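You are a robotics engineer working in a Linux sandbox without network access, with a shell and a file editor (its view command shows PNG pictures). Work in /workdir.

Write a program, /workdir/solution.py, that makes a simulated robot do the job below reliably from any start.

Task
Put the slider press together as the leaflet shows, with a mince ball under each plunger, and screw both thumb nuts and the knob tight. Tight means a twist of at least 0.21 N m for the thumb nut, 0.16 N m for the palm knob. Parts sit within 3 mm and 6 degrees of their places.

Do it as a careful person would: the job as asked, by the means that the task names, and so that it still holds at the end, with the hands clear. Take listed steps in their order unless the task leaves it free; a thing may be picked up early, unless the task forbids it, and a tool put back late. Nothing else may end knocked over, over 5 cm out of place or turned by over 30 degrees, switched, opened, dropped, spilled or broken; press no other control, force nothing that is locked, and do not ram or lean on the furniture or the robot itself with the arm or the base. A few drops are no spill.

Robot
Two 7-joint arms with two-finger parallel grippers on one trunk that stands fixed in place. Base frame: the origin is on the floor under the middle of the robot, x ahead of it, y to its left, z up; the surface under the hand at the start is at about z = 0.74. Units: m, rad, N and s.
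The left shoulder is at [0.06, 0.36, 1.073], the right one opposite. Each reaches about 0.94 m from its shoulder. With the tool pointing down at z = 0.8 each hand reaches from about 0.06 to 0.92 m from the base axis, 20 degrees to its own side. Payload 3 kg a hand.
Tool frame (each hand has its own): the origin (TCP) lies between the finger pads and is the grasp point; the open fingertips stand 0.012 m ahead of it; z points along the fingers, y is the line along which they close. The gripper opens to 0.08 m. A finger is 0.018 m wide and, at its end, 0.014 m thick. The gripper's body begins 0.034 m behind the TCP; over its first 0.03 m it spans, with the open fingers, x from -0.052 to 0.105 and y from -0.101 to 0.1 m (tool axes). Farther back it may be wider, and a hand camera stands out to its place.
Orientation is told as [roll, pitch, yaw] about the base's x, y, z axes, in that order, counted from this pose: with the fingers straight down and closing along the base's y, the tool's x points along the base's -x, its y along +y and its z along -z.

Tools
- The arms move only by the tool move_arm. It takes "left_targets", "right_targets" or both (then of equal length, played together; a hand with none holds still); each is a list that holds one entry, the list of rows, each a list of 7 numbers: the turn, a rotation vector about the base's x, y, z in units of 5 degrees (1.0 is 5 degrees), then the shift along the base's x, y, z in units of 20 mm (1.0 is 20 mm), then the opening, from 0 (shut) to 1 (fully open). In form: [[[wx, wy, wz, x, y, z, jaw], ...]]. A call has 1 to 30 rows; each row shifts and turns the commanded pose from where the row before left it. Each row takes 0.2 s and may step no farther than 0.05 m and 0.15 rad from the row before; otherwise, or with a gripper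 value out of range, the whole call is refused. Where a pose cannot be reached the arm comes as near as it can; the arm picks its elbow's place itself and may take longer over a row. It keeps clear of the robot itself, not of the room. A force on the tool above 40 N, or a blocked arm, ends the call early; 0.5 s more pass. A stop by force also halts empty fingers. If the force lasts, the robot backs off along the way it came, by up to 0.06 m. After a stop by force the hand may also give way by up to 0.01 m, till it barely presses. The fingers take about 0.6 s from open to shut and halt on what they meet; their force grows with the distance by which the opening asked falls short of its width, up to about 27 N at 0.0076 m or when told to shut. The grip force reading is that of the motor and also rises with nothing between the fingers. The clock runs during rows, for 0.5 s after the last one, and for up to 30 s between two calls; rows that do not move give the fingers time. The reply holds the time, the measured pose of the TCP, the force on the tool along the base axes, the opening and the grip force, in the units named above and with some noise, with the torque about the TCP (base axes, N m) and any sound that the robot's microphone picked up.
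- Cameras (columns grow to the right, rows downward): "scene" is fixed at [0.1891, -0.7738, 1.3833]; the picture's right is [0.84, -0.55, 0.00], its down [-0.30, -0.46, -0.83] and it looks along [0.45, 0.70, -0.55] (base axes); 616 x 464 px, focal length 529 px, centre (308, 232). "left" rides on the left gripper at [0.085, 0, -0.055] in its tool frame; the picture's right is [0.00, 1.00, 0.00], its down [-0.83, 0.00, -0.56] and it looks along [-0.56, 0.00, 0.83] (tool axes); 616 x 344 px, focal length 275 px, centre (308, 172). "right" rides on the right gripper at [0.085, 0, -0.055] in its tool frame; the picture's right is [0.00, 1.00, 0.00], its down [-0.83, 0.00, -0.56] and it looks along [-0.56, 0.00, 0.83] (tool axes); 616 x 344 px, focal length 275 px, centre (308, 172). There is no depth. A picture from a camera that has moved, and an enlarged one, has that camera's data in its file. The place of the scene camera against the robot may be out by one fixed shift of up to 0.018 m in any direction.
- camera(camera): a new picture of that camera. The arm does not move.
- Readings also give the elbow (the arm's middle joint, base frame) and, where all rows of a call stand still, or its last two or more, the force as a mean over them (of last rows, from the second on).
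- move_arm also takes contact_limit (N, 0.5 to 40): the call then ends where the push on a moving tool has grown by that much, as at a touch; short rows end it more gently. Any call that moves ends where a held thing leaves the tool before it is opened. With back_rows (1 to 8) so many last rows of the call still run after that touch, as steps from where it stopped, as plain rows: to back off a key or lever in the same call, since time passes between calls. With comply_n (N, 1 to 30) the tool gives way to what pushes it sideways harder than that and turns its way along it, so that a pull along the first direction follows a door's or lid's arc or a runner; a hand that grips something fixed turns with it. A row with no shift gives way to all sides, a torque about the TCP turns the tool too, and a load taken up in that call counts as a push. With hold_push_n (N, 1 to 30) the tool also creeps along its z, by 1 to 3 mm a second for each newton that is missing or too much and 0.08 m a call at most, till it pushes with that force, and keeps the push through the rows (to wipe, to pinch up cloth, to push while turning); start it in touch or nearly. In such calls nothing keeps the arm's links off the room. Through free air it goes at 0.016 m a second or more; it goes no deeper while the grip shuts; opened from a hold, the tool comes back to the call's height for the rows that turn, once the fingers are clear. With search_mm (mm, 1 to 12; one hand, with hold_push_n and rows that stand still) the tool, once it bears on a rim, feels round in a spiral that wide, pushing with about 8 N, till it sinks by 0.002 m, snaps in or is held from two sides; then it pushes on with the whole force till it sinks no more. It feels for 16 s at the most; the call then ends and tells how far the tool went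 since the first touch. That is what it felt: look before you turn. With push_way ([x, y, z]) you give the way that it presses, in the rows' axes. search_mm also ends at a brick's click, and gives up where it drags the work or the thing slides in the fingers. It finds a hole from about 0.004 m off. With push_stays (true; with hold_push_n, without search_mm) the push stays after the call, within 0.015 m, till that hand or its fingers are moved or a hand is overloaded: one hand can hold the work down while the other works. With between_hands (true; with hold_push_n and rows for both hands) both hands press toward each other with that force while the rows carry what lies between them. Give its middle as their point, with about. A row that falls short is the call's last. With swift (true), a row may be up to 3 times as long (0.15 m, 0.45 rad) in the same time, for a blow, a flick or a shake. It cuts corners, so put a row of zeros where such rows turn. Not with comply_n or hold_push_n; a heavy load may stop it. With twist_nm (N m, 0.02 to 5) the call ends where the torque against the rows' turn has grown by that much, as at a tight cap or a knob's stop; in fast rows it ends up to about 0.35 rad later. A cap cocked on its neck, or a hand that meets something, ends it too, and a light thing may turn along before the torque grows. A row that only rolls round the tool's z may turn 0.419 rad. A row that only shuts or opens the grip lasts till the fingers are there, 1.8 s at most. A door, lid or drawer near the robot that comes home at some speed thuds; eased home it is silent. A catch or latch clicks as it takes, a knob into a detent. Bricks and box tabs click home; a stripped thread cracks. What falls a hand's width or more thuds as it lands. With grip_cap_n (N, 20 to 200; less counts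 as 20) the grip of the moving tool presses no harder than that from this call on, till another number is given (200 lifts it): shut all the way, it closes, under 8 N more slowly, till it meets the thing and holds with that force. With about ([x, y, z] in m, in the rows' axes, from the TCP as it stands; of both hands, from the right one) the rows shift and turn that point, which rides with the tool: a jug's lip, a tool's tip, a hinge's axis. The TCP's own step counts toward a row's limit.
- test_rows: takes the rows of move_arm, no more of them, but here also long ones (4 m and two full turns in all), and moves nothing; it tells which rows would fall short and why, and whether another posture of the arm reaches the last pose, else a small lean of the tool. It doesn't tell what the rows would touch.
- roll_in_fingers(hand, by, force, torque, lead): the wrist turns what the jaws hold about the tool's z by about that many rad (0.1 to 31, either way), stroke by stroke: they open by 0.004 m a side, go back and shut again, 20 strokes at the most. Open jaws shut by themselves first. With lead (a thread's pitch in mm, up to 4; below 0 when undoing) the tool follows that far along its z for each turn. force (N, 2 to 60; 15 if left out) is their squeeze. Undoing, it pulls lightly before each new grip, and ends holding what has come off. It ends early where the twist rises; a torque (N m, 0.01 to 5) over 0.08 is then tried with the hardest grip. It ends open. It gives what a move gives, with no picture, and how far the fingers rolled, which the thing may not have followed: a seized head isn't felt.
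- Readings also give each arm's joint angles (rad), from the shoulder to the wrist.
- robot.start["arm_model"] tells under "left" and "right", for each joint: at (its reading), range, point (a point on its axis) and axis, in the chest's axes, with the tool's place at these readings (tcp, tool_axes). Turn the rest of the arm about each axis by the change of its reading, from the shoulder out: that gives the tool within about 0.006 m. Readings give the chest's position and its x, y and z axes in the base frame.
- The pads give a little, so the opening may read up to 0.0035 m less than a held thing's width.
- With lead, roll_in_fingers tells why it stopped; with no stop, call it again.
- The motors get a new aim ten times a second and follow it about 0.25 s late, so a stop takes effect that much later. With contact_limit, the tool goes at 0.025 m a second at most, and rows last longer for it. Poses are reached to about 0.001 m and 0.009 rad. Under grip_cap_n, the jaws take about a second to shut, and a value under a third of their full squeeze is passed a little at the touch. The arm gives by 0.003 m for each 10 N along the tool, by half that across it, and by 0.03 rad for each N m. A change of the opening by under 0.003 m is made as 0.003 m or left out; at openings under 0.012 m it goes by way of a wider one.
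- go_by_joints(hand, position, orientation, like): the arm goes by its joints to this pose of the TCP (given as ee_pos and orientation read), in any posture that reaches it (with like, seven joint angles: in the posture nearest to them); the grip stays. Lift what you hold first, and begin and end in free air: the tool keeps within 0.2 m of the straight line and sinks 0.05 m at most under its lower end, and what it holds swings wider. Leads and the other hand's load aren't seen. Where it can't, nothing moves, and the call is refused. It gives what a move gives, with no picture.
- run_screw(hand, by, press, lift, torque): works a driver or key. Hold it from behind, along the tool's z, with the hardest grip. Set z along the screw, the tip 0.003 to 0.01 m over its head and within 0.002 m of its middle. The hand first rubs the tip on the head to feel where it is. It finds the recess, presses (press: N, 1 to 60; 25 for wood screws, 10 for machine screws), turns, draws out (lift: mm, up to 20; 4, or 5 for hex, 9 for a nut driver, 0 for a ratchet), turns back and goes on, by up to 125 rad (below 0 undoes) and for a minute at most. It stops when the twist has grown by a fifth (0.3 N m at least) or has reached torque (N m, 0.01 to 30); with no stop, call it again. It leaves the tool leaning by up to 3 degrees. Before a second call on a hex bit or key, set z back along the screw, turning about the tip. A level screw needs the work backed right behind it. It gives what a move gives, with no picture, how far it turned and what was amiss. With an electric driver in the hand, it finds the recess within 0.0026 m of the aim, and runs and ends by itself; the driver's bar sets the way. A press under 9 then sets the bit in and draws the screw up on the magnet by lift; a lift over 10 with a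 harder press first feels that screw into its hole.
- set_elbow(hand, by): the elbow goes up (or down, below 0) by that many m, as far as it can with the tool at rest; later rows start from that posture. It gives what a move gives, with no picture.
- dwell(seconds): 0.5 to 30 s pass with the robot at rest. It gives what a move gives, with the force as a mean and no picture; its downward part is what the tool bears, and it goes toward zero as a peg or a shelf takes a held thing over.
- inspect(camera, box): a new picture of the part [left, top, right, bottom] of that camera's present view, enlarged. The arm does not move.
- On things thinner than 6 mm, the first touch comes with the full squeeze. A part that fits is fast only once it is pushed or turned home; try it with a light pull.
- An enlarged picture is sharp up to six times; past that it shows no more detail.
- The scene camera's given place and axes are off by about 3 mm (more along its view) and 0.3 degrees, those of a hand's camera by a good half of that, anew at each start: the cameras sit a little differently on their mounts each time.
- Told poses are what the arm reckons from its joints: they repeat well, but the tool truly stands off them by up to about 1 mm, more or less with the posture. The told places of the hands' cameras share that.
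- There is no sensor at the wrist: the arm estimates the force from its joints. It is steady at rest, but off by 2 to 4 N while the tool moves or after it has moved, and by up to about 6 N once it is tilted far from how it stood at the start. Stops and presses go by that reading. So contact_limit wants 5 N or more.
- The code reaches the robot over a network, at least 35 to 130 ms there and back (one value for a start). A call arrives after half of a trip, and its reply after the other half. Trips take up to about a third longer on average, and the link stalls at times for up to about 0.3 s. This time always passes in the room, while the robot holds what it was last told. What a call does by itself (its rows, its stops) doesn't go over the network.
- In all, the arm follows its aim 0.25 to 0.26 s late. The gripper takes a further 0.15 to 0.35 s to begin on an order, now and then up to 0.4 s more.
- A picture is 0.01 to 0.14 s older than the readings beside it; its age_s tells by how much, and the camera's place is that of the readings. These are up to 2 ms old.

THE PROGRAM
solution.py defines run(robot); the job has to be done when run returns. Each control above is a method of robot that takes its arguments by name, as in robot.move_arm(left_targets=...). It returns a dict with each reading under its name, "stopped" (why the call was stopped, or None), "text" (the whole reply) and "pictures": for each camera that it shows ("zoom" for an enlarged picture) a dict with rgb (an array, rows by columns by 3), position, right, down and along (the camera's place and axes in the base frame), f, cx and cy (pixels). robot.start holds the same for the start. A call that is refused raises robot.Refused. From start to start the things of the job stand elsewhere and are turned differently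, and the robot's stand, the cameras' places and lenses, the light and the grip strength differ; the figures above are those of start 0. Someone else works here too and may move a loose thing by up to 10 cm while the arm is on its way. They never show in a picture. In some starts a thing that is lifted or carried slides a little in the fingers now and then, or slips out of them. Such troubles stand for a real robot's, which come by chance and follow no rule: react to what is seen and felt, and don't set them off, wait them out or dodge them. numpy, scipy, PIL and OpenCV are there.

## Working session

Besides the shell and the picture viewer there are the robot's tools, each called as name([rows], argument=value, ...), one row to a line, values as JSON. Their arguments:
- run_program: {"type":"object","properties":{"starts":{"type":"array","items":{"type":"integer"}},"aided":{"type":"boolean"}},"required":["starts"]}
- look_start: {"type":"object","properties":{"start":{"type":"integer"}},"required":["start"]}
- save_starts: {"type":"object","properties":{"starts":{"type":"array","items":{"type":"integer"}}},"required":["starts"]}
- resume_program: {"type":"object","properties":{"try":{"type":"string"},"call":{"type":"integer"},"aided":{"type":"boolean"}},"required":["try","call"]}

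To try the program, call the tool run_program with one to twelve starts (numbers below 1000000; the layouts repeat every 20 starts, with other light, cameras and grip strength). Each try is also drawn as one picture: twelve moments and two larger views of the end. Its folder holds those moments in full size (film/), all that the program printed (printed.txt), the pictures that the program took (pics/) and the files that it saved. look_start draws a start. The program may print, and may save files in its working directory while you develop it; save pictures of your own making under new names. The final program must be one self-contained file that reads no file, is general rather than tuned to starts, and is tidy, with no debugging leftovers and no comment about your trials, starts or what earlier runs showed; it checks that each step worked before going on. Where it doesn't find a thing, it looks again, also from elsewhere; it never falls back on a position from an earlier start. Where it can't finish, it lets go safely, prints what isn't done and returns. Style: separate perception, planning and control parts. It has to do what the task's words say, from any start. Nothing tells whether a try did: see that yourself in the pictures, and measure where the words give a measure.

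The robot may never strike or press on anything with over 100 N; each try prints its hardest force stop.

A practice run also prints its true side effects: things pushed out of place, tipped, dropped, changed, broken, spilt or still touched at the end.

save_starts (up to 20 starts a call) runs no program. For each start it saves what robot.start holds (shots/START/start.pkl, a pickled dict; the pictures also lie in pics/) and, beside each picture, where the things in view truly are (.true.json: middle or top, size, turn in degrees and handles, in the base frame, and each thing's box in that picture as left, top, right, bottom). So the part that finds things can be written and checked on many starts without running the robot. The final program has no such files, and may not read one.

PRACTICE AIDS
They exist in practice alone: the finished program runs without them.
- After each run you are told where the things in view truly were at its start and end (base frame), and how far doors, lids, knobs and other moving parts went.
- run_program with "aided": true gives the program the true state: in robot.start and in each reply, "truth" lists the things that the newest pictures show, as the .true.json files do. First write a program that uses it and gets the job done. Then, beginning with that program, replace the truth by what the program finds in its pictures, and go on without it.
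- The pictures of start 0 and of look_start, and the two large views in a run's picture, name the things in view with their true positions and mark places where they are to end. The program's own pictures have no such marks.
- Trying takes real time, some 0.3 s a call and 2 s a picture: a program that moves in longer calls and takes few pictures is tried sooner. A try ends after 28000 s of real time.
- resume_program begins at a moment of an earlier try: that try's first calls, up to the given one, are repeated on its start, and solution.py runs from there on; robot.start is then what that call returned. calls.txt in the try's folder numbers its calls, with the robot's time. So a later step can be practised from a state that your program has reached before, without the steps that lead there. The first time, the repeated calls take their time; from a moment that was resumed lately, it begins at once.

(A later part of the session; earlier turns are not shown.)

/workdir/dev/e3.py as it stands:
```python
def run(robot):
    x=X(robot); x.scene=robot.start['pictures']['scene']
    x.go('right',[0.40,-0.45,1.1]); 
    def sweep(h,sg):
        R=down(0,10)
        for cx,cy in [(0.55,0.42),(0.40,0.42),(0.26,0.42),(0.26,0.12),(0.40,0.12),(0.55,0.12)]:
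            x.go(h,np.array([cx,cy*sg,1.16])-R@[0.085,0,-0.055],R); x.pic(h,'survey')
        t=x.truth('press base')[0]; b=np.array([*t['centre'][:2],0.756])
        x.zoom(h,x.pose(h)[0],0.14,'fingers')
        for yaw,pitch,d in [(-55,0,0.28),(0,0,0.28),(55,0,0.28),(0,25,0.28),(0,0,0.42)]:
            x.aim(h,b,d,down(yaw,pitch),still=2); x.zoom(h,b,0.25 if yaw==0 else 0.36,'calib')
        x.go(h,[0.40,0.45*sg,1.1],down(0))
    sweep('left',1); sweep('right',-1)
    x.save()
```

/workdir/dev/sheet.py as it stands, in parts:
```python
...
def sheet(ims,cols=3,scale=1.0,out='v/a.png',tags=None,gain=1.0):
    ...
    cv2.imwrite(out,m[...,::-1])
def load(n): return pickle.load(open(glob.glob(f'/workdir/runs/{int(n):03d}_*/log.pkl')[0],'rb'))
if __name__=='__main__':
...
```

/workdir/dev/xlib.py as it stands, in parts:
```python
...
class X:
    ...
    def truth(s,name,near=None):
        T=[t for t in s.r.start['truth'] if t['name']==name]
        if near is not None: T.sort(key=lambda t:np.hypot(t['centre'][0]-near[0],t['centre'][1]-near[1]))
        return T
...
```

run_program(starts=[0,1,2,3,4,5,6,7,8,9,10,11], aided=true)

```text
start 0: the program ran to its end; ended at 58 s after 49 calls; force stops 0; side effects: none; picture: runs/005_start0/film.png
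truly, at the start (base frame, m): press base middle [0.583, -0.089, 0.817], turned -89.0 degrees; lifter disc middle [0.37, -0.113, 0.746], turned -137.0 degrees; mould ring middle [0.701, -0.091, 0.773], turned 113.0 degrees; mince ball middle [0.393, -0.319, 0.76], turned -161.0 degrees; plunger middle [0.638, 0.255, 0.761], turned -70.0 degrees; lifter disc middle [0.408, 0.423, 0.746], turned 173.0 degrees; mould ring middle [0.614, 0.141, 0.773], turned -178.0 degrees; mince ball middle [0.571, -0.452, 0.766], turned -55.0 degrees; plunger middle [0.687, 0.111, 0.761], turned 86.0 degrees; lifter disc middle [0.423, 0.311, 0.746], turned 36.0 degrees; mould ring middle [0.754, 0.254, 0.773], turned -163.0 degrees; mince ball middle [0.708, -0.216, 0.76], turned 104.0 degrees; plunger middle [0.665, 0.379, 0.761], turned -107.0 degrees; press bar middle [0.452, -0.042, 0.753], turned -86.0 degrees; press spring middle [0.759, -0.438, 0.789], turned -14.0 degrees; guide bush middle [0.47, -0.262, 0.75], turned -72.0 degrees
truly, at the end (base frame, m): press base middle [0.583, -0.089, 0.817], turned -89.0 degrees; lifter disc middle [0.37, -0.113, 0.746], turned -137.0 degrees; mould ring middle [0.701, -0.091, 0.773], turned 113.0 degrees; mince ball middle [0.393, -0.319, 0.76], turned -161.0 degrees; plunger middle [0.638, 0.255, 0.761], turned -70.0 degrees; lifter disc middle [0.408, 0.423, 0.746], turned 173.0 degrees; mould ring middle [0.614, 0.141, 0.773], turned -178.0 degrees; mince ball middle [0.571, -0.452, 0.766], turned -55.0 degrees; plunger middle [0.687, 0.111, 0.761], turned 86.0 degrees; lifter disc middle [0.423, 0.311, 0.746], turned 36.0 degrees; mould ring middle [0.754, 0.254, 0.773], turned -163.0 degrees; mince ball middle [0.708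, -0.216, 0.76], turned 104.0 degrees; plunger middle [0.665, 0.379, 0.761], turned -107.0 degrees; press bar middle [0.452, -0.042, 0.753], turned -86.0 degrees; press spring middle [0.759, -0.438, 0.789], turned -14.0 degrees; guide bush middle [0.47, -0.262, 0.75], turned -72.0 degrees

start 1: the program ran to its end; ended at 59 s after 49 calls; force stops 0; side effects: none; picture: runs/005_start1/film.png
truly, at the start (base frame, m): press base middle [0.519, -0.141, 0.817], turned -89.0 degrees; lifter disc middle [0.53, 0.074, 0.746], turned -71.0 degrees; mould ring middle [0.801, 0.086, 0.773], turned -6.0 degrees; mince ball middle [0.705, -0.432, 0.76], turned -102.0 degrees; plunger middle [0.309, 0.212, 0.761], turned 18.0 degrees; lifter disc middle [0.421, 0.15, 0.746], turned 80.0 degrees; mould ring middle [0.614, 0.094, 0.773], turned -82.0 degrees; mince ball middle [0.501, -0.438, 0.765], turned -18.0 degrees; plunger middle [0.639, -0.028, 0.761], turned -96.0 degrees; lifter disc middle [0.423, 0.298, 0.746], turned 117.0 degrees; mould ring middle [0.524, 0.317, 0.773], turned -96.0 degrees; mince ball middle [0.683, -0.196, 0.76], turned -106.0 degrees; plunger middle [0.522, 0.198, 0.761], turned -123.0 degrees; press bar middle [0.425, -0.143, 0.753], turned -89.0 degrees; press spring middle [0.64, -0.578, 0.789], turned 152.0 degrees; guide bush middle [0.363, -0.148, 0.75], turned -77.0 degrees
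truly, at the end (base frame, m): press base middle [0.519, -0.141, 0.817], turned -89.0 degrees; lifter disc middle [0.53, 0.074, 0.746], turned -71.0 degrees; mould ring middle [0.801, 0.086, 0.773], turned -6.0 degrees; mince ball middle [0.705, -0.432, 0.76], turned -102.0 degrees; plunger middle [0.309, 0.212, 0.761], turned 18.0 degrees; lifter disc middle [0.421, 0.15, 0.746], turned 80.0 degrees; mould ring middle [0.614, 0.094, 0.773], turned -82.0 degrees; mince ball middle [0.501, -0.438, 0.765], turned -18.0 degrees; plunger middle [0.639, -0.028, 0.761], turned -96.0 degrees; lifter disc middle [0.423, 0.298, 0.746], turned 117.0 degrees; mould ring middle [0.524, 0.317, 0.773], turned -96.0 degrees; mince ball middle [0.683, -0.196, 0.76], turned -106.0 degrees; plunger middle [0.522, 0.198, 0.761], turned -123.0 degrees; press bar middle [0.425, -0.143, 0.753], turned -89.0 degrees; press spring middle [0.64, -0.578, 0.789], turned 152.0 degrees; guide bush middle [0.363, -0.148, 0.75], turned -77.0 degrees

start 2: the program ran to its end; ended at 59 s after 49 calls; force stops 0; side effects: none; picture: runs/005_start2/film.png
truly, at the start (base frame, m): press base middle [0.552, -0.137, 0.817], turned -101.0 degrees; lifter disc middle [0.272, 0.101, 0.746], turned 102.0 degrees; mould ring middle [0.59, 0.075, 0.773], turned 90.0 degrees; mince ball middle [0.523, -0.342, 0.76], turned 3.0 degrees; plunger middle [0.682, -0.103, 0.761], turned 103.0 degrees; mould ring middle [0.754, 0.186, 0.773], turned 89.0 degrees; mince ball middle [0.683, -0.336, 0.76], turned 160.0 degrees; plunger middle [0.636, 0.152, 0.761], turned -90.0 degrees; lifter disc middle [0.371, 0.209, 0.746], turned 178.0 degrees; mould ring middle [0.465, 0.143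, 0.773], turned -37.0 degrees; mince ball middle [0.491, -0.607, 0.76], turned 122.0 degrees; plunger middle [0.52, 0.375, 0.761], turned 52.0 degrees; press bar middle [0.388, -0.183, 0.753], turned -89.0 degrees; press spring middle [0.708, -0.462, 0.789], turned -41.0 degrees; guide bush middle [0.314, -0.307, 0.75], turned 42.0 degrees; press spring middle [0.686, -0.26, 0.789], turned -49.0 degrees
truly, at the end (base frame, m): press base middle [0.552, -0.137, 0.817], turned -101.0 degrees; lifter disc middle [0.272, 0.101, 0.746], turned 102.0 degrees; mould ring middle [0.59, 0.075, 0.773], turned 90.0 degrees; mince ball middle [0.523, -0.342, 0.76], turned 3.0 degrees; plunger middle [0.682, -0.103, 0.761], turned 103.0 degrees; lifter disc middle [0.412, 0.323, 0.746], turned 118.0 degrees; mould ring middle [0.754, 0.186, 0.773], turned 89.0 degrees; mince ball middle [0.683, -0.336, 0.76], turned 160.0 degrees; plunger middle [0.636, 0.152, 0.761], turned -90.0 degrees; lifter disc middle [0.371, 0.209, 0.746], turned 178.0 degrees; mould ring middle [0.465, 0.143, 0.773], turned -37.0 degrees; mince ball middle [0.491, -0.607, 0.76], turned 122.0 degrees; plunger middle [0.52, 0.375, 0.761], turned 52.0 degrees; press bar middle [0.388, -0.183, 0.753], turned -89.0 degrees; press spring middle [0.708, -0.462, 0.789], turned -41.0 degrees; guide bush middle [0.314, -0.307, 0.75], turned 42.0 degrees

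start 3: the program ran to its end; ended at 58 s after 49 calls; force stops 0; side effects: none; picture: runs/005_start3/film.png
truly, at the start (base frame, m): press base middle [0.634, -0.055, 0.817], turned -95.0 degrees; lifter disc middle [0.402, 0.205, 0.746], turned 114.0 degrees; mould ring middle [0.777, 0.237, 0.773], turned -82.0 degrees; mince ball middle [0.603, -0.522, 0.76], turned -116.0 degrees; plunger middle [0.772, 0.001, 0.761], turned -176.0 degrees; lifter disc middle [0.548, 0.272, 0.746], turned 47.0 degrees; mould ring middle [0.779, 0.397, 0.773], turned 113.0 degrees; mince ball middle [0.497, -0.362, 0.766], turned 45.0 degrees; plunger middle [0.642, 0.228, 0.761], turned 33.0 degrees; lifter disc middle [0.463, 0.349, 0.746], turned 98.0 degrees; mould ring middle [0.602, 0.472, 0.773], turned -136.0 degrees; mince ball middle [0.391, -0.159, 0.76], turned 65.0 degrees; plunger middle [0.459, 0.129, 0.761], turned -91.0 degrees; press bar middle [0.517, -0.077, 0.753], turned -86.0 degrees; press spring middle [0.741, -0.132, 0.789], turned 115.0 degrees; guide bush middle [0.444, -0.008, 0.75], turned 43.0 degrees
truly, at the end (base frame, m): press base middle [0.634, -0.055, 0.817], turned -95.0 degrees; lifter disc middle [0.402, 0.205, 0.746], turned 114.0 degrees; mould ring middle [0.777, 0.237, 0.773], turned -82.0 degrees; mince ball middle [0.603, -0.522, 0.76], turned -116.0 degrees; plunger middle [0.772, 0.001, 0.761], turned -176.0 degrees; lifter disc middle [0.548, 0.272, 0.746], turned 47.0 degrees; mould ring middle [0.779, 0.397, 0.773], turned 113.0 degrees; mince ball middle [0.497, -0.362, 0.766], turned 45.0 degrees; plunger middle [0.642, 0.228, 0.761], turned 33.0 degrees; lifter disc middle [0.463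, 0.349, 0.746], turned 98.0 degrees; mould ring middle [0.602, 0.472, 0.773], turned -136.0 degrees; mince ball middle [0.391, -0.159, 0.76], turned 65.0 degrees; plunger middle [0.459, 0.129, 0.761], turned -91.0 degrees; press bar middle [0.517, -0.077, 0.753], turned -86.0 degrees; press spring middle [0.741, -0.132, 0.789], turned 115.0 degrees; guide bush middle [0.444, -0.008, 0.75], turned 43.0 degrees

start 4: the program ran to its end; ended at 55 s after 49 calls; force stops 0; side effects: none; picture: runs/005_start4/film.png
truly, at the start (base frame, m): press base middle [0.637, -0.138, 0.817], turned -85.0 degrees; lifter disc middle [0.742, 0.182, 0.746], turned 122.0 degrees; mould ring middle [0.773, -0.09, 0.773], turned -7.0 degrees; mince ball middle [0.78, -0.318, 0.76], turned -17.0 degrees; plunger middle [0.518, 0.34, 0.761], turned -165.0 degrees; lifter disc middle [0.755, 0.061, 0.746], turned -148.0 degrees; mould ring middle [0.404, 0.186, 0.773], turned -173.0 degrees; mince ball middle [0.784, -0.53, 0.76], turned -96.0 degrees; plunger middle [0.682, 0.274, 0.761], turned 163.0 degrees; lifter disc middle [0.556, 0.153, 0.746], turned -129.0 degrees; mould ring middle [0.764, 0.322, 0.773], turned 86.0 degrees; mince ball middle [0.62, -0.606, 0.76], turned -165.0 degrees; plunger middle [0.443, 0.001, 0.761], turned 105.0 degrees; press bar middle [0.525, -0.13, 0.753], turned -93.0 degrees; press spring middle [0.874, -0.406, 0.789], turned -139.0 degrees; guide bush middle [0.396, -0.265, 0.75], turned 177.0 degrees
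truly, at the end (base frame, m): press base middle [0.637, -0.138, 0.817], turned -85.0 degrees; lifter disc middle [0.742, 0.182, 0.746], turned 122.0 degrees; mould ring middle [0.773, -0.09, 0.773], turned -7.0 degrees; mince ball middle [0.78, -0.318, 0.76], turned -17.0 degrees; plunger middle [0.518, 0.34, 0.761], turned -165.0 degrees; lifter disc middle [0.755, 0.061, 0.746], turned -148.0 degrees; mould ring middle [0.404, 0.186, 0.773], turned -173.0 degrees; mince ball middle [0.784, -0.53, 0.76], turned -96.0 degrees; plunger middle [0.682, 0.274, 0.761], turned 163.0 degrees; lifter disc middle [0.556, 0.153, 0.746], turned -129.0 degrees; mould ring middle [0.764, 0.322, 0.773], turned 86.0 degrees; mince ball middle [0.62, -0.606, 0.76], turned -165.0 degrees; plunger middle [0.443, 0.001, 0.761], turned 105.0 degrees; press bar middle [0.525, -0.13, 0.753], turned -93.0 degrees; press spring middle [0.874, -0.406, 0.789], turned -139.0 degrees; guide bush middle [0.396, -0.265, 0.75], turned 177.0 degrees

start 5: the program ran to its end; ended at 59 s after 49 calls; force stops 0; side effects: none; picture: runs/005_start5/film.png
truly, at the start (base frame, m): press base middle [0.604, -0.053, 0.817], turned -90.0 degrees; lifter disc middle [0.37, 0.288, 0.746], turned 87.0 degrees; mould ring middle [0.56, 0.182, 0.773], turned -42.0 degrees; mince ball middle [0.505, -0.419, 0.765], turned 4.0 degrees; plunger middle [0.799, 0.282, 0.761], turned -13.0 degrees; lifter disc middle [0.427, 0.393, 0.746], turned 156.0 degrees; mould ring middle [0.715, 0.064, 0.773], turned 150.0 degrees; mince ball middle [0.754, -0.407, 0.76], turned -103.0 degrees; plunger middle [0.578, 0.335, 0.761], turned -28.0 degrees; lifter disc middle [0.463,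 0.249, 0.746], turned 166.0 degrees; mould ring middle [0.769, 0.378, 0.773], turned -29.0 degrees; mince ball middle [0.582, -0.294, 0.76], turned 89.0 degrees; plunger middle [0.363, 0.202, 0.761], turned 10.0 degrees; press bar middle [0.466, -0.051, 0.753], turned -96.0 degrees; press spring middle [0.831, -0.372, 0.789], turned 162.0 degrees; guide bush middle [0.682, 0.205, 0.75], turned -30.0 degrees
truly, at the end (base frame, m): press base middle [0.604, -0.053, 0.817], turned -90.0 degrees; lifter disc middle [0.37, 0.288, 0.746], turned 87.0 degrees; mould ring middle [0.56, 0.182, 0.773], turned -42.0 degrees; mince ball middle [0.505, -0.419, 0.765], turned 4.0 degrees; plunger middle [0.799, 0.282, 0.761], turned -13.0 degrees; lifter disc middle [0.427, 0.393, 0.746], turned 156.0 degrees; mould ring middle [0.715, 0.064, 0.773], turned 150.0 degrees; mince ball middle [0.754, -0.407, 0.76], turned -103.0 degrees; plunger middle [0.578, 0.335, 0.761], turned -28.0 degrees; lifter disc middle [0.463, 0.249, 0.746], turned 166.0 degrees; mould ring middle [0.769, 0.378, 0.773], turned -29.0 degrees; mince ball middle [0.582, -0.294, 0.76], turned 89.0 degrees; plunger middle [0.363, 0.202, 0.761], turned 10.0 degrees; press bar middle [0.466, -0.051, 0.753], turned -96.0 degrees; press spring middle [0.831, -0.372, 0.789], turned 162.0 degrees; guide bush middle [0.682, 0.205, 0.75], turned -30.0 degrees

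start 6: the program ran to its end; ended at 58 s after 49 calls; force stops 0; side effects: none; picture: runs/005_start6/film.png
truly, at the start (base frame, m): press base middle [0.572, 0.041, 0.817], turned -89.0 degrees; lifter disc middle [0.745, 0.125, 0.746], turned 139.0 degrees; mould ring middle [0.751, 0.275, 0.773], turned -40.0 degrees; mince ball middle [0.532, -0.335, 0.765], turned 154.0 degrees; plunger middle [0.556, 0.37, 0.761], turned -177.0 degrees; lifter disc middle [0.474, 0.277, 0.746], turned -157.0 degrees; mould ring middle [0.55, 0.481, 0.773], turned 19.0 degrees; mince ball middle [0.361, -0.115, 0.76], turned 93.0 degrees; plunger middle [0.365, 0.312, 0.761], turned -64.0 degrees; lifter disc middle [0.445, 0.423, 0.746], turned 25.0 degrees; mould ring middle [0.533, 0.568, 0.773], turned -8.0 degrees; mince ball middle [0.689, -0.003, 0.76], turned 125.0 degrees; plunger middle [0.646, 0.439, 0.761], turned 102.0 degrees; press bar middle [0.476, 0.029, 0.753], turned -92.0 degrees; press spring middle [0.689, -0.083, 0.789], turned -42.0 degrees; guide bush middle [0.361, 0.208, 0.75], turned -122.0 degrees
truly, at the end (base frame, m): press base middle [0.572, 0.041, 0.817], turned -89.0 degrees; lifter disc middle [0.745, 0.125, 0.746], turned 139.0 degrees; mould ring middle [0.751, 0.275, 0.773], turned -40.0 degrees; mince ball middle [0.532, -0.335, 0.765], turned 154.0 degrees; plunger middle [0.556, 0.37, 0.761], turned -177.0 degrees; lifter disc middle [0.474, 0.277, 0.746], turned -157.0 degrees; mould ring middle [0.55, 0.481, 0.773], turned 19.0 degrees; mince ball middle [0.361, -0.115, 0.76], turned 93.0 degrees; plunger middle [0.365, 0.312, 0.761], turned -64.0 degrees; lifter disc middle [0.445, 0.423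, 0.746], turned 25.0 degrees; mould ring middle [0.533, 0.568, 0.773], turned -8.0 degrees; mince ball middle [0.689, -0.003, 0.76], turned 125.0 degrees; plunger middle [0.646, 0.439, 0.761], turned 102.0 degrees; press bar middle [0.476, 0.029, 0.753], turned -92.0 degrees; press spring middle [0.689, -0.083, 0.789], turned -42.0 degrees; guide bush middle [0.361, 0.208, 0.75], turned -122.0 degrees

start 7: the program ran to its end; ended at 55 s after 49 calls; force stops 0; side effects: none; picture: runs/005_start7/film.png
truly, at the start (base frame, m): press base middle [0.583, -0.074, 0.817], turned -97.0 degrees; lifter disc middle [0.436, 0.179, 0.746], turned -136.0 degrees; mould ring middle [0.744, 0.139, 0.773], turned -165.0 degrees; mince ball middle [0.684, -0.462, 0.76], turned -44.0 degrees; plunger middle [0.369, -0.083, 0.761], turned -176.0 degrees; lifter disc middle [0.623, 0.193, 0.746], turned -3.0 degrees; mould ring middle [0.748, -0.062, 0.773], turned -77.0 degrees; mince ball middle [0.468, -0.382, 0.765], turned -132.0 degrees; plunger middle [0.385, 0.288, 0.761], turned 81.0 degrees; lifter disc middle [0.467, 0.368, 0.746], turned 152.0 degrees; mould ring middle [0.603, 0.283, 0.773], turned 20.0 degrees; mince ball middle [0.375, -0.322, 0.76], turned 174.0 degrees; plunger middle [0.577, 0.437, 0.761], turned -5.0 degrees; press bar middle [0.472, -0.057, 0.753], turned -90.0 degrees; press spring middle [0.584, -0.354, 0.763], turned -91.0 degrees; guide bush middle [0.372, 0.006, 0.75], turned 25.0 degrees
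truly, at the end (base frame, m): press base middle [0.583, -0.074, 0.817], turned -97.0 degrees; lifter disc middle [0.436, 0.179, 0.746], turned -136.0 degrees; mould ring middle [0.744, 0.139, 0.773], turned -165.0 degrees; mince ball middle [0.684, -0.462, 0.76], turned -44.0 degrees; plunger middle [0.369, -0.083, 0.761], turned -176.0 degrees; lifter disc middle [0.623, 0.193, 0.746], turned -3.0 degrees; mould ring middle [0.748, -0.062, 0.773], turned -77.0 degrees; mince ball middle [0.468, -0.382, 0.765], turned -132.0 degrees; plunger middle [0.385, 0.288, 0.761], turned 81.0 degrees; lifter disc middle [0.467, 0.368, 0.746], turned 152.0 degrees; mould ring middle [0.603, 0.283, 0.773], turned 20.0 degrees; mince ball middle [0.375, -0.322, 0.76], turned 174.0 degrees; plunger middle [0.577, 0.437, 0.761], turned -5.0 degrees; press bar middle [0.472, -0.057, 0.753], turned -90.0 degrees; press spring middle [0.584, -0.354, 0.763], turned -91.0 degrees; guide bush middle [0.372, 0.006, 0.75], turned 25.0 degrees

start 8: the program ran to its end; ended at 55 s after 49 calls; force stops 0; side effects: none; picture: runs/005_start8/film.png
truly, at the start (base frame, m): press base middle [0.582, -0.114, 0.817], turned -88.0 degrees; lifter disc middle [0.586, 0.277, 0.746], turned 119.0 degrees; mould ring middle [0.693, 0.091, 0.773], turned -102.0 degrees; mince ball middle [0.477, -0.411, 0.765], turned 176.0 degrees; plunger middle [0.378, 0.103, 0.761], turned 126.0 degrees; lifter disc middle [0.499, 0.396, 0.746], turned -165.0 degrees; mould ring middle [0.72, 0.184, 0.773], turned 121.0 degrees; mince ball middle [0.748, -0.246, 0.76], turned 58.0 degrees; plunger middle [0.604, 0.155, 0.761], turned 82.0 degrees; lifter disc middle [0.398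, 0.238, 0.746], turned 27.0 degrees; mould ring middle [0.492, 0.116, 0.773], turned 76.0 degrees; mince ball middle [0.355, -0.373, 0.76], turned 92.0 degrees; plunger middle [0.766, 0.324, 0.761], turned -131.0 degrees; press bar middle [0.443, -0.124, 0.753], turned 83.0 degrees; press spring middle [0.73, -0.366, 0.789], turned 2.0 degrees; guide bush middle [0.379, 0.375, 0.75], turned 16.0 degrees
truly, at the end (base frame, m): press base middle [0.582, -0.114, 0.817], turned -88.0 degrees; lifter disc middle [0.586, 0.277, 0.746], turned 119.0 degrees; mould ring middle [0.693, 0.091, 0.773], turned -102.0 degrees; mince ball middle [0.477, -0.411, 0.765], turned 176.0 degrees; plunger middle [0.378, 0.103, 0.761], turned 126.0 degrees; lifter disc middle [0.499, 0.396, 0.746], turned -165.0 degrees; mould ring middle [0.72, 0.184, 0.773], turned 121.0 degrees; mince ball middle [0.748, -0.246, 0.76], turned 58.0 degrees; plunger middle [0.604, 0.155, 0.761], turned 82.0 degrees; lifter disc middle [0.398, 0.238, 0.746], turned 27.0 degrees; mould ring middle [0.492, 0.116, 0.773], turned 76.0 degrees; mince ball middle [0.355, -0.373, 0.76], turned 92.0 degrees; plunger middle [0.766, 0.324, 0.761], turned -131.0 degrees; press bar middle [0.443, -0.124, 0.753], turned 83.0 degrees; press spring middle [0.73, -0.366, 0.789], turned 2.0 degrees; guide bush middle [0.379, 0.375, 0.75], turned 16.0 degrees

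start 9: the program ran to its end; ended at 57 s after 49 calls; force stops 0; side effects: none; picture: runs/005_start9/film.png
truly, at the start (base frame, m): press base middle [0.521, -0.036, 0.817], turned -86.0 degrees; lifter disc middle [0.4, 0.175, 0.746], turned 85.0 degrees; mould ring middle [0.663, 0.043, 0.773], turned 7.0 degrees; mince ball middle [0.41, -0.425, 0.765], turned -142.0 degrees; plunger middle [0.459, 0.36, 0.761], turned -107.0 degrees; lifter disc middle [0.336, 0.411, 0.746], turned 6.0 degrees; mould ring middle [0.538, 0.305, 0.773], turned -2.0 degrees; mince ball middle [0.738, -0.431, 0.76], turned -94.0 degrees; plunger middle [0.682, 0.136, 0.761], turned -123.0 degrees; lifter disc middle [0.31, 0.18, 0.746], turned 120.0 degrees; mould ring middle [0.666, 0.314, 0.773], turned -139.0 degrees; mince ball middle [0.362, -0.284, 0.76], turned 39.0 degrees; plunger middle [0.31, 0.291, 0.761], turned -103.0 degrees; press bar middle [0.404, -0.047, 0.753], turned -87.0 degrees; press spring middle [0.711, -0.281, 0.789], turned 32.0 degrees; guide bush middle [0.311, -0.193, 0.75], turned -26.0 degrees
truly, at the end (base frame, m): press base middle [0.521, -0.036, 0.817], turned -86.0 degrees; lifter disc middle [0.4, 0.175, 0.746], turned 85.0 degrees; mould ring middle [0.663, 0.043, 0.773], turned 7.0 degrees; mince ball middle [0.41, -0.425, 0.765], turned -142.0 degrees; lifter disc middle [0.336, 0.411, 0.746], turned 6.0 degrees; mould ring middle [0.538, 0.305, 0.773], turned -2.0 degrees; mince ball middle [0.738, -0.431, 0.76], turned -94.0 degrees; plunger middle [0.682, 0.136, 0.761], turned -123.0 degrees; lifter disc middle [0.31, 0.18, 0.746], turned 120.0 degrees; mould ring middle [0.666, 0.314, 0.773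], turned -139.0 degrees; mince ball middle [0.362, -0.284, 0.76], turned 39.0 degrees; plunger middle [0.31, 0.291, 0.761], turned -103.0 degrees; press bar middle [0.404, -0.047, 0.753], turned -87.0 degrees; press spring middle [0.711, -0.281, 0.789], turned 32.0 degrees; guide bush middle [0.311, -0.193, 0.75], turned -26.0 degrees; press spring middle [0.707, -0.086, 0.789], turned 47.0 degrees

start 10: the program ran to its end; ended at 58 s after 49 calls; force stops 0; side effects: none; picture: runs/005_start10/film.png
truly, at the start (base frame, m): press base middle [0.49, -0.126, 0.817], turned -93.0 degrees; lifter disc middle [0.244, 0.13, 0.746], turned -89.0 degrees; mould ring middle [0.602, -0.062, 0.773], turned -14.0 degrees; mince ball middle [0.29, -0.106, 0.76], turned 10.0 degrees; plunger middle [0.509, 0.115, 0.761], turned -43.0 degrees; lifter disc middle [0.461, 0.438, 0.746], turned 55.0 degrees; mould ring middle [0.601, 0.166, 0.773], turned 70.0 degrees; mince ball middle [0.282, -0.387, 0.76], turned 178.0 degrees; plunger middle [0.381, 0.273, 0.761], turned -65.0 degrees; lifter disc middle [0.277, 0.273, 0.746], turned 138.0 degrees; mould ring middle [0.588, 0.323, 0.773], turned 173.0 degrees; mince ball middle [0.652, -0.364, 0.76], turned 154.0 degrees; plunger middle [0.461, 0.243, 0.761], turned 80.0 degrees; press bar middle [0.361, -0.115, 0.753], turned -90.0 degrees; press spring middle [0.583, -0.275, 0.789], turned -76.0 degrees; guide bush middle [0.319, 0.151, 0.75], turned 9.0 degrees
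truly, at the end (base frame, m): press base middle [0.49, -0.126, 0.817], turned -93.0 degrees; lifter disc middle [0.244, 0.13, 0.746], turned -89.0 degrees; mould ring middle [0.602, -0.062, 0.773], turned -14.0 degrees; mince ball middle [0.29, -0.106, 0.76], turned 10.0 degrees; plunger middle [0.509, 0.115, 0.761], turned -43.0 degrees; lifter disc middle [0.461, 0.438, 0.746], turned 55.0 degrees; mould ring middle [0.601, 0.166, 0.773], turned 70.0 degrees; mince ball middle [0.282, -0.387, 0.76], turned 178.0 degrees; plunger middle [0.381, 0.273, 0.761], turned -65.0 degrees; lifter disc middle [0.277, 0.273, 0.746], turned 138.0 degrees; mould ring middle [0.588, 0.323, 0.773], turned 173.0 degrees; mince ball middle [0.652, -0.364, 0.76], turned 154.0 degrees; plunger middle [0.461, 0.243, 0.761], turned 80.0 degrees; press bar middle [0.361, -0.115, 0.753], turned -90.0 degrees; press spring middle [0.583, -0.275, 0.789], turned -76.0 degrees; guide bush middle [0.319, 0.151, 0.75], turned 9.0 degrees

start 11: the program ran to its end; ended at 57 s after 49 calls; force stops 0; side effects: none; picture: runs/005_start11/film.png
truly, at the start (base frame, m): press base middle [0.528, -0.1, 0.817], turned 90.0 degrees; lifter disc middle [0.39, 0.161, 0.746], turned -50.0 degrees; mould ring middle [0.667, 0.089, 0.773], turned 109.0 degrees; mince ball middle [0.477, -0.383, 0.765], turned -4.0 degrees; plunger middle [0.299, 0.159, 0.761], turned -16.0 degrees; lifter disc middle [0.396, 0.302, 0.746], turned -172.0 degrees; mould ring middle [0.482, 0.126, 0.773], turned 90.0 degrees; mince ball middle [0.317, -0.42, 0.76], turned 119.0 degrees; plunger middle [0.326, 0.383, 0.761], turned -34.0 degrees; lifter disc middle [0.681, 0.408, 0.746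], turned -33.0 degrees; mould ring middle [0.491, 0.319, 0.773], turned 71.0 degrees; mince ball middle [0.679, -0.501, 0.76], turned -110.0 degrees; plunger middle [0.564, 0.225, 0.761], turned 157.0 degrees; press bar middle [0.433, -0.123, 0.753], turned -90.0 degrees; press spring middle [0.694, -0.348, 0.789], turned 142.0 degrees; guide bush middle [0.375, -0.006, 0.75], turned 1.0 degrees
truly, at the end (base frame, m): press base middle [0.528, -0.1, 0.817], turned 90.0 degrees; lifter disc middle [0.39, 0.161, 0.746], turned -50.0 degrees; mould ring middle [0.667, 0.089, 0.773], turned 109.0 degrees; mince ball middle [0.477, -0.383, 0.765], turned -4.0 degrees; plunger middle [0.299, 0.159, 0.761], turned -16.0 degrees; lifter disc middle [0.396, 0.302, 0.746], turned -172.0 degrees; mould ring middle [0.482, 0.126, 0.773], turned 90.0 degrees; mince ball middle [0.317, -0.42, 0.76], turned 119.0 degrees; lifter disc middle [0.681, 0.408, 0.746], turned -33.0 degrees; mould ring middle [0.491, 0.319, 0.773], turned 71.0 degrees; mince ball middle [0.679, -0.501, 0.76], turned -110.0 degrees; plunger middle [0.564, 0.225, 0.761], turned 157.0 degrees; press bar middle [0.433, -0.123, 0.753], turned -90.0 degrees; press spring middle [0.694, -0.348, 0.789], turned 142.0 degrees; guide bush middle [0.375, -0.006, 0.75], turned 1.0 degrees; press spring middle [0.329, -0.221, 0.789], turned 88.0 degrees
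```

```bash
cd /workdir
python3 - <<'E'
import re
s=open('dev/sheet.py').read()
s=s.replace("def load(n): return pickle.load(open(glob.glob(f'/workdir/runs/{int(n):03d}_*/log.pkl')[0],'rb'))","def rundir(n):\n    a=str(n).split(':'); return glob.glob(f'/workdir/runs/{int(a[0]):03d}_'+('start'+a[1] if len(a)>1 else '*'))[0]\ndef load(n): return pickle.load(open(rundir(n)+'/log.pkl','rb'))")
open('dev/sheet.py','w').write(s)
E
python3 dev/sheet.py 5:7 "[0,1,2,3,5,6,7,8,12,13,15,17]" 3
```

```text
(no output)
```

View /workdir/v/a.png

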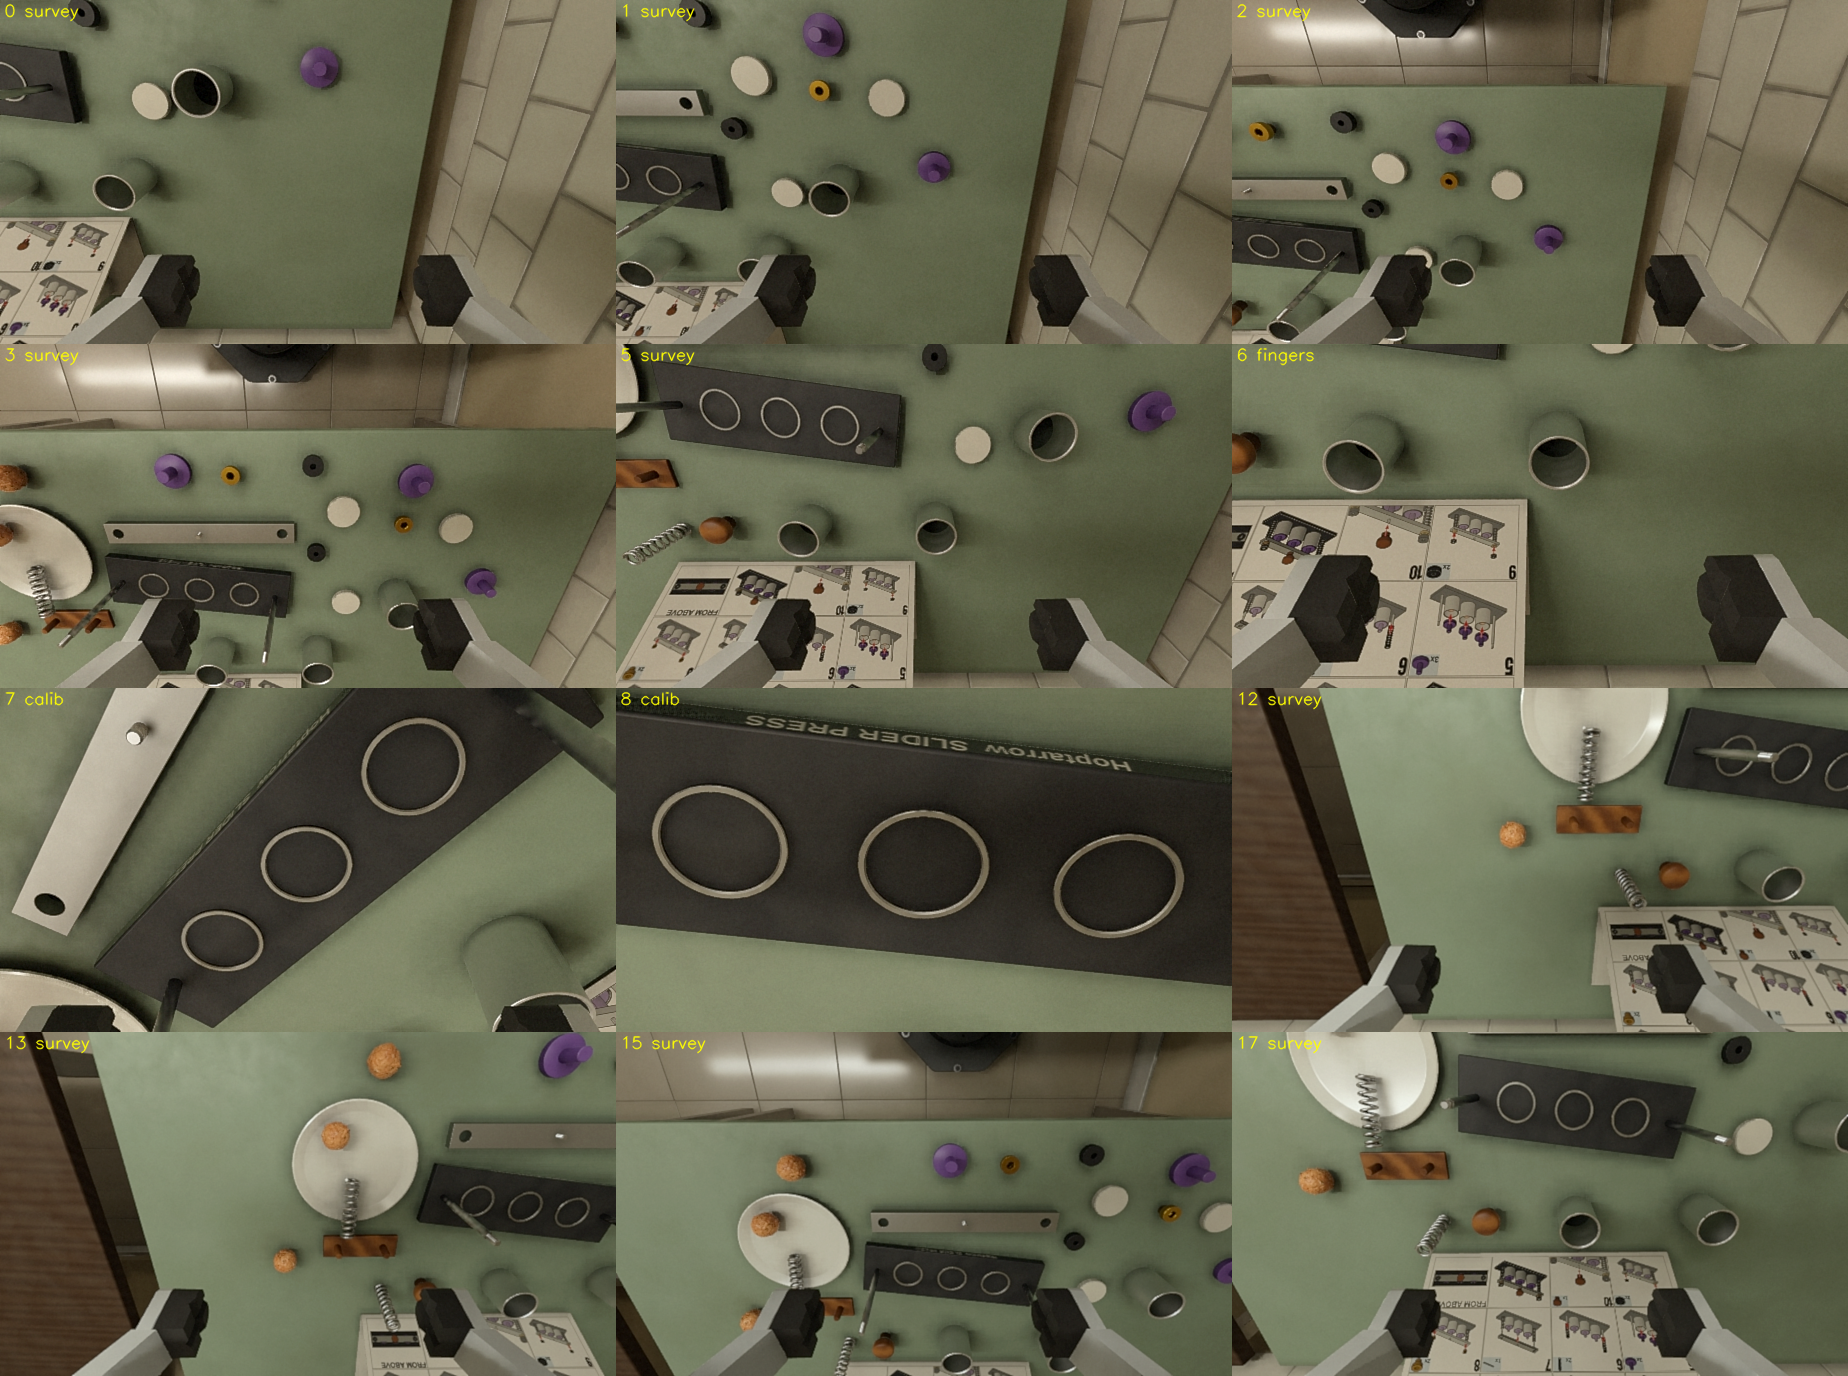

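```bash
cd /workdir
python3 - <<'E'
import sys; sys.path.insert(0,'dev')
from sheet import *
L=load(3); P=L[3]['pic']
im=cv2.resize(P['rgb'][70:285,180:440],None,fx=3.5,fy=3.5,interpolation=cv2.INTER_CUBIC)
P2=load('5:7')[8]['pic']; P3=load('5:7')[7]['pic']
im2=cv2.resize(P3['rgb'][200:344,80:290],None,fx=4.3,fy=4.3,interpolation=cv2.INTER_CUBIC)
sheet([im,im2],2,gain=1.6)
g=P['rgb'].astype(float).mean(2)
def prof(a,b,n=None):
    n=int(np.hypot(a[0]-b[0],a[1]-b[1]))+1
    return ' '.join(f"{int(g[int(round(v))-1:int(round(v))+2,int(round(u))-1:int(round(u))+2][1].mean())}" if a[0]==b[0] else f"{int(g[int(round(v))-1:int(round(v))+2,int(round(u))].mean())}" for u,v in zip(np.linspace(a[0],b[0],n),np.linspace(a[1],b[1],n)))
print('L',prof((186,177),(211,177))); print('R',prof((404,177),(429,177))); print('N',prof((307,74),(307,100))); print('F',prof((307,250),(307,277)))
print(P['position'],P['f'], np.linalg.norm(P['position']-[0.584,-0.09,0.757]))
E
```

```text
L 30 29 32 27 29 84 86 117 111 111 113 112 115 115 126 66 48 54 52 11 16 17 18 21 24 28
R 27 27 26 25 23 16 66 91 83 83 111 106 107 105 103 101 104 110 77 53 22 17 19 19 18 21
N 21 21 23 20 25 24 26 25 4 143 138 131 102 108 108 105 104 105 119 61 22 30 31 29 30 32 34
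F 30 27 23 23 21 18 31 33 31 12 97 161 145 145 153 96 107 106 106 104 116 59 28 36 37 36 34 37
[ 0.365  -0.0892  1.0553] 1633.4 0.37006017078307674
```

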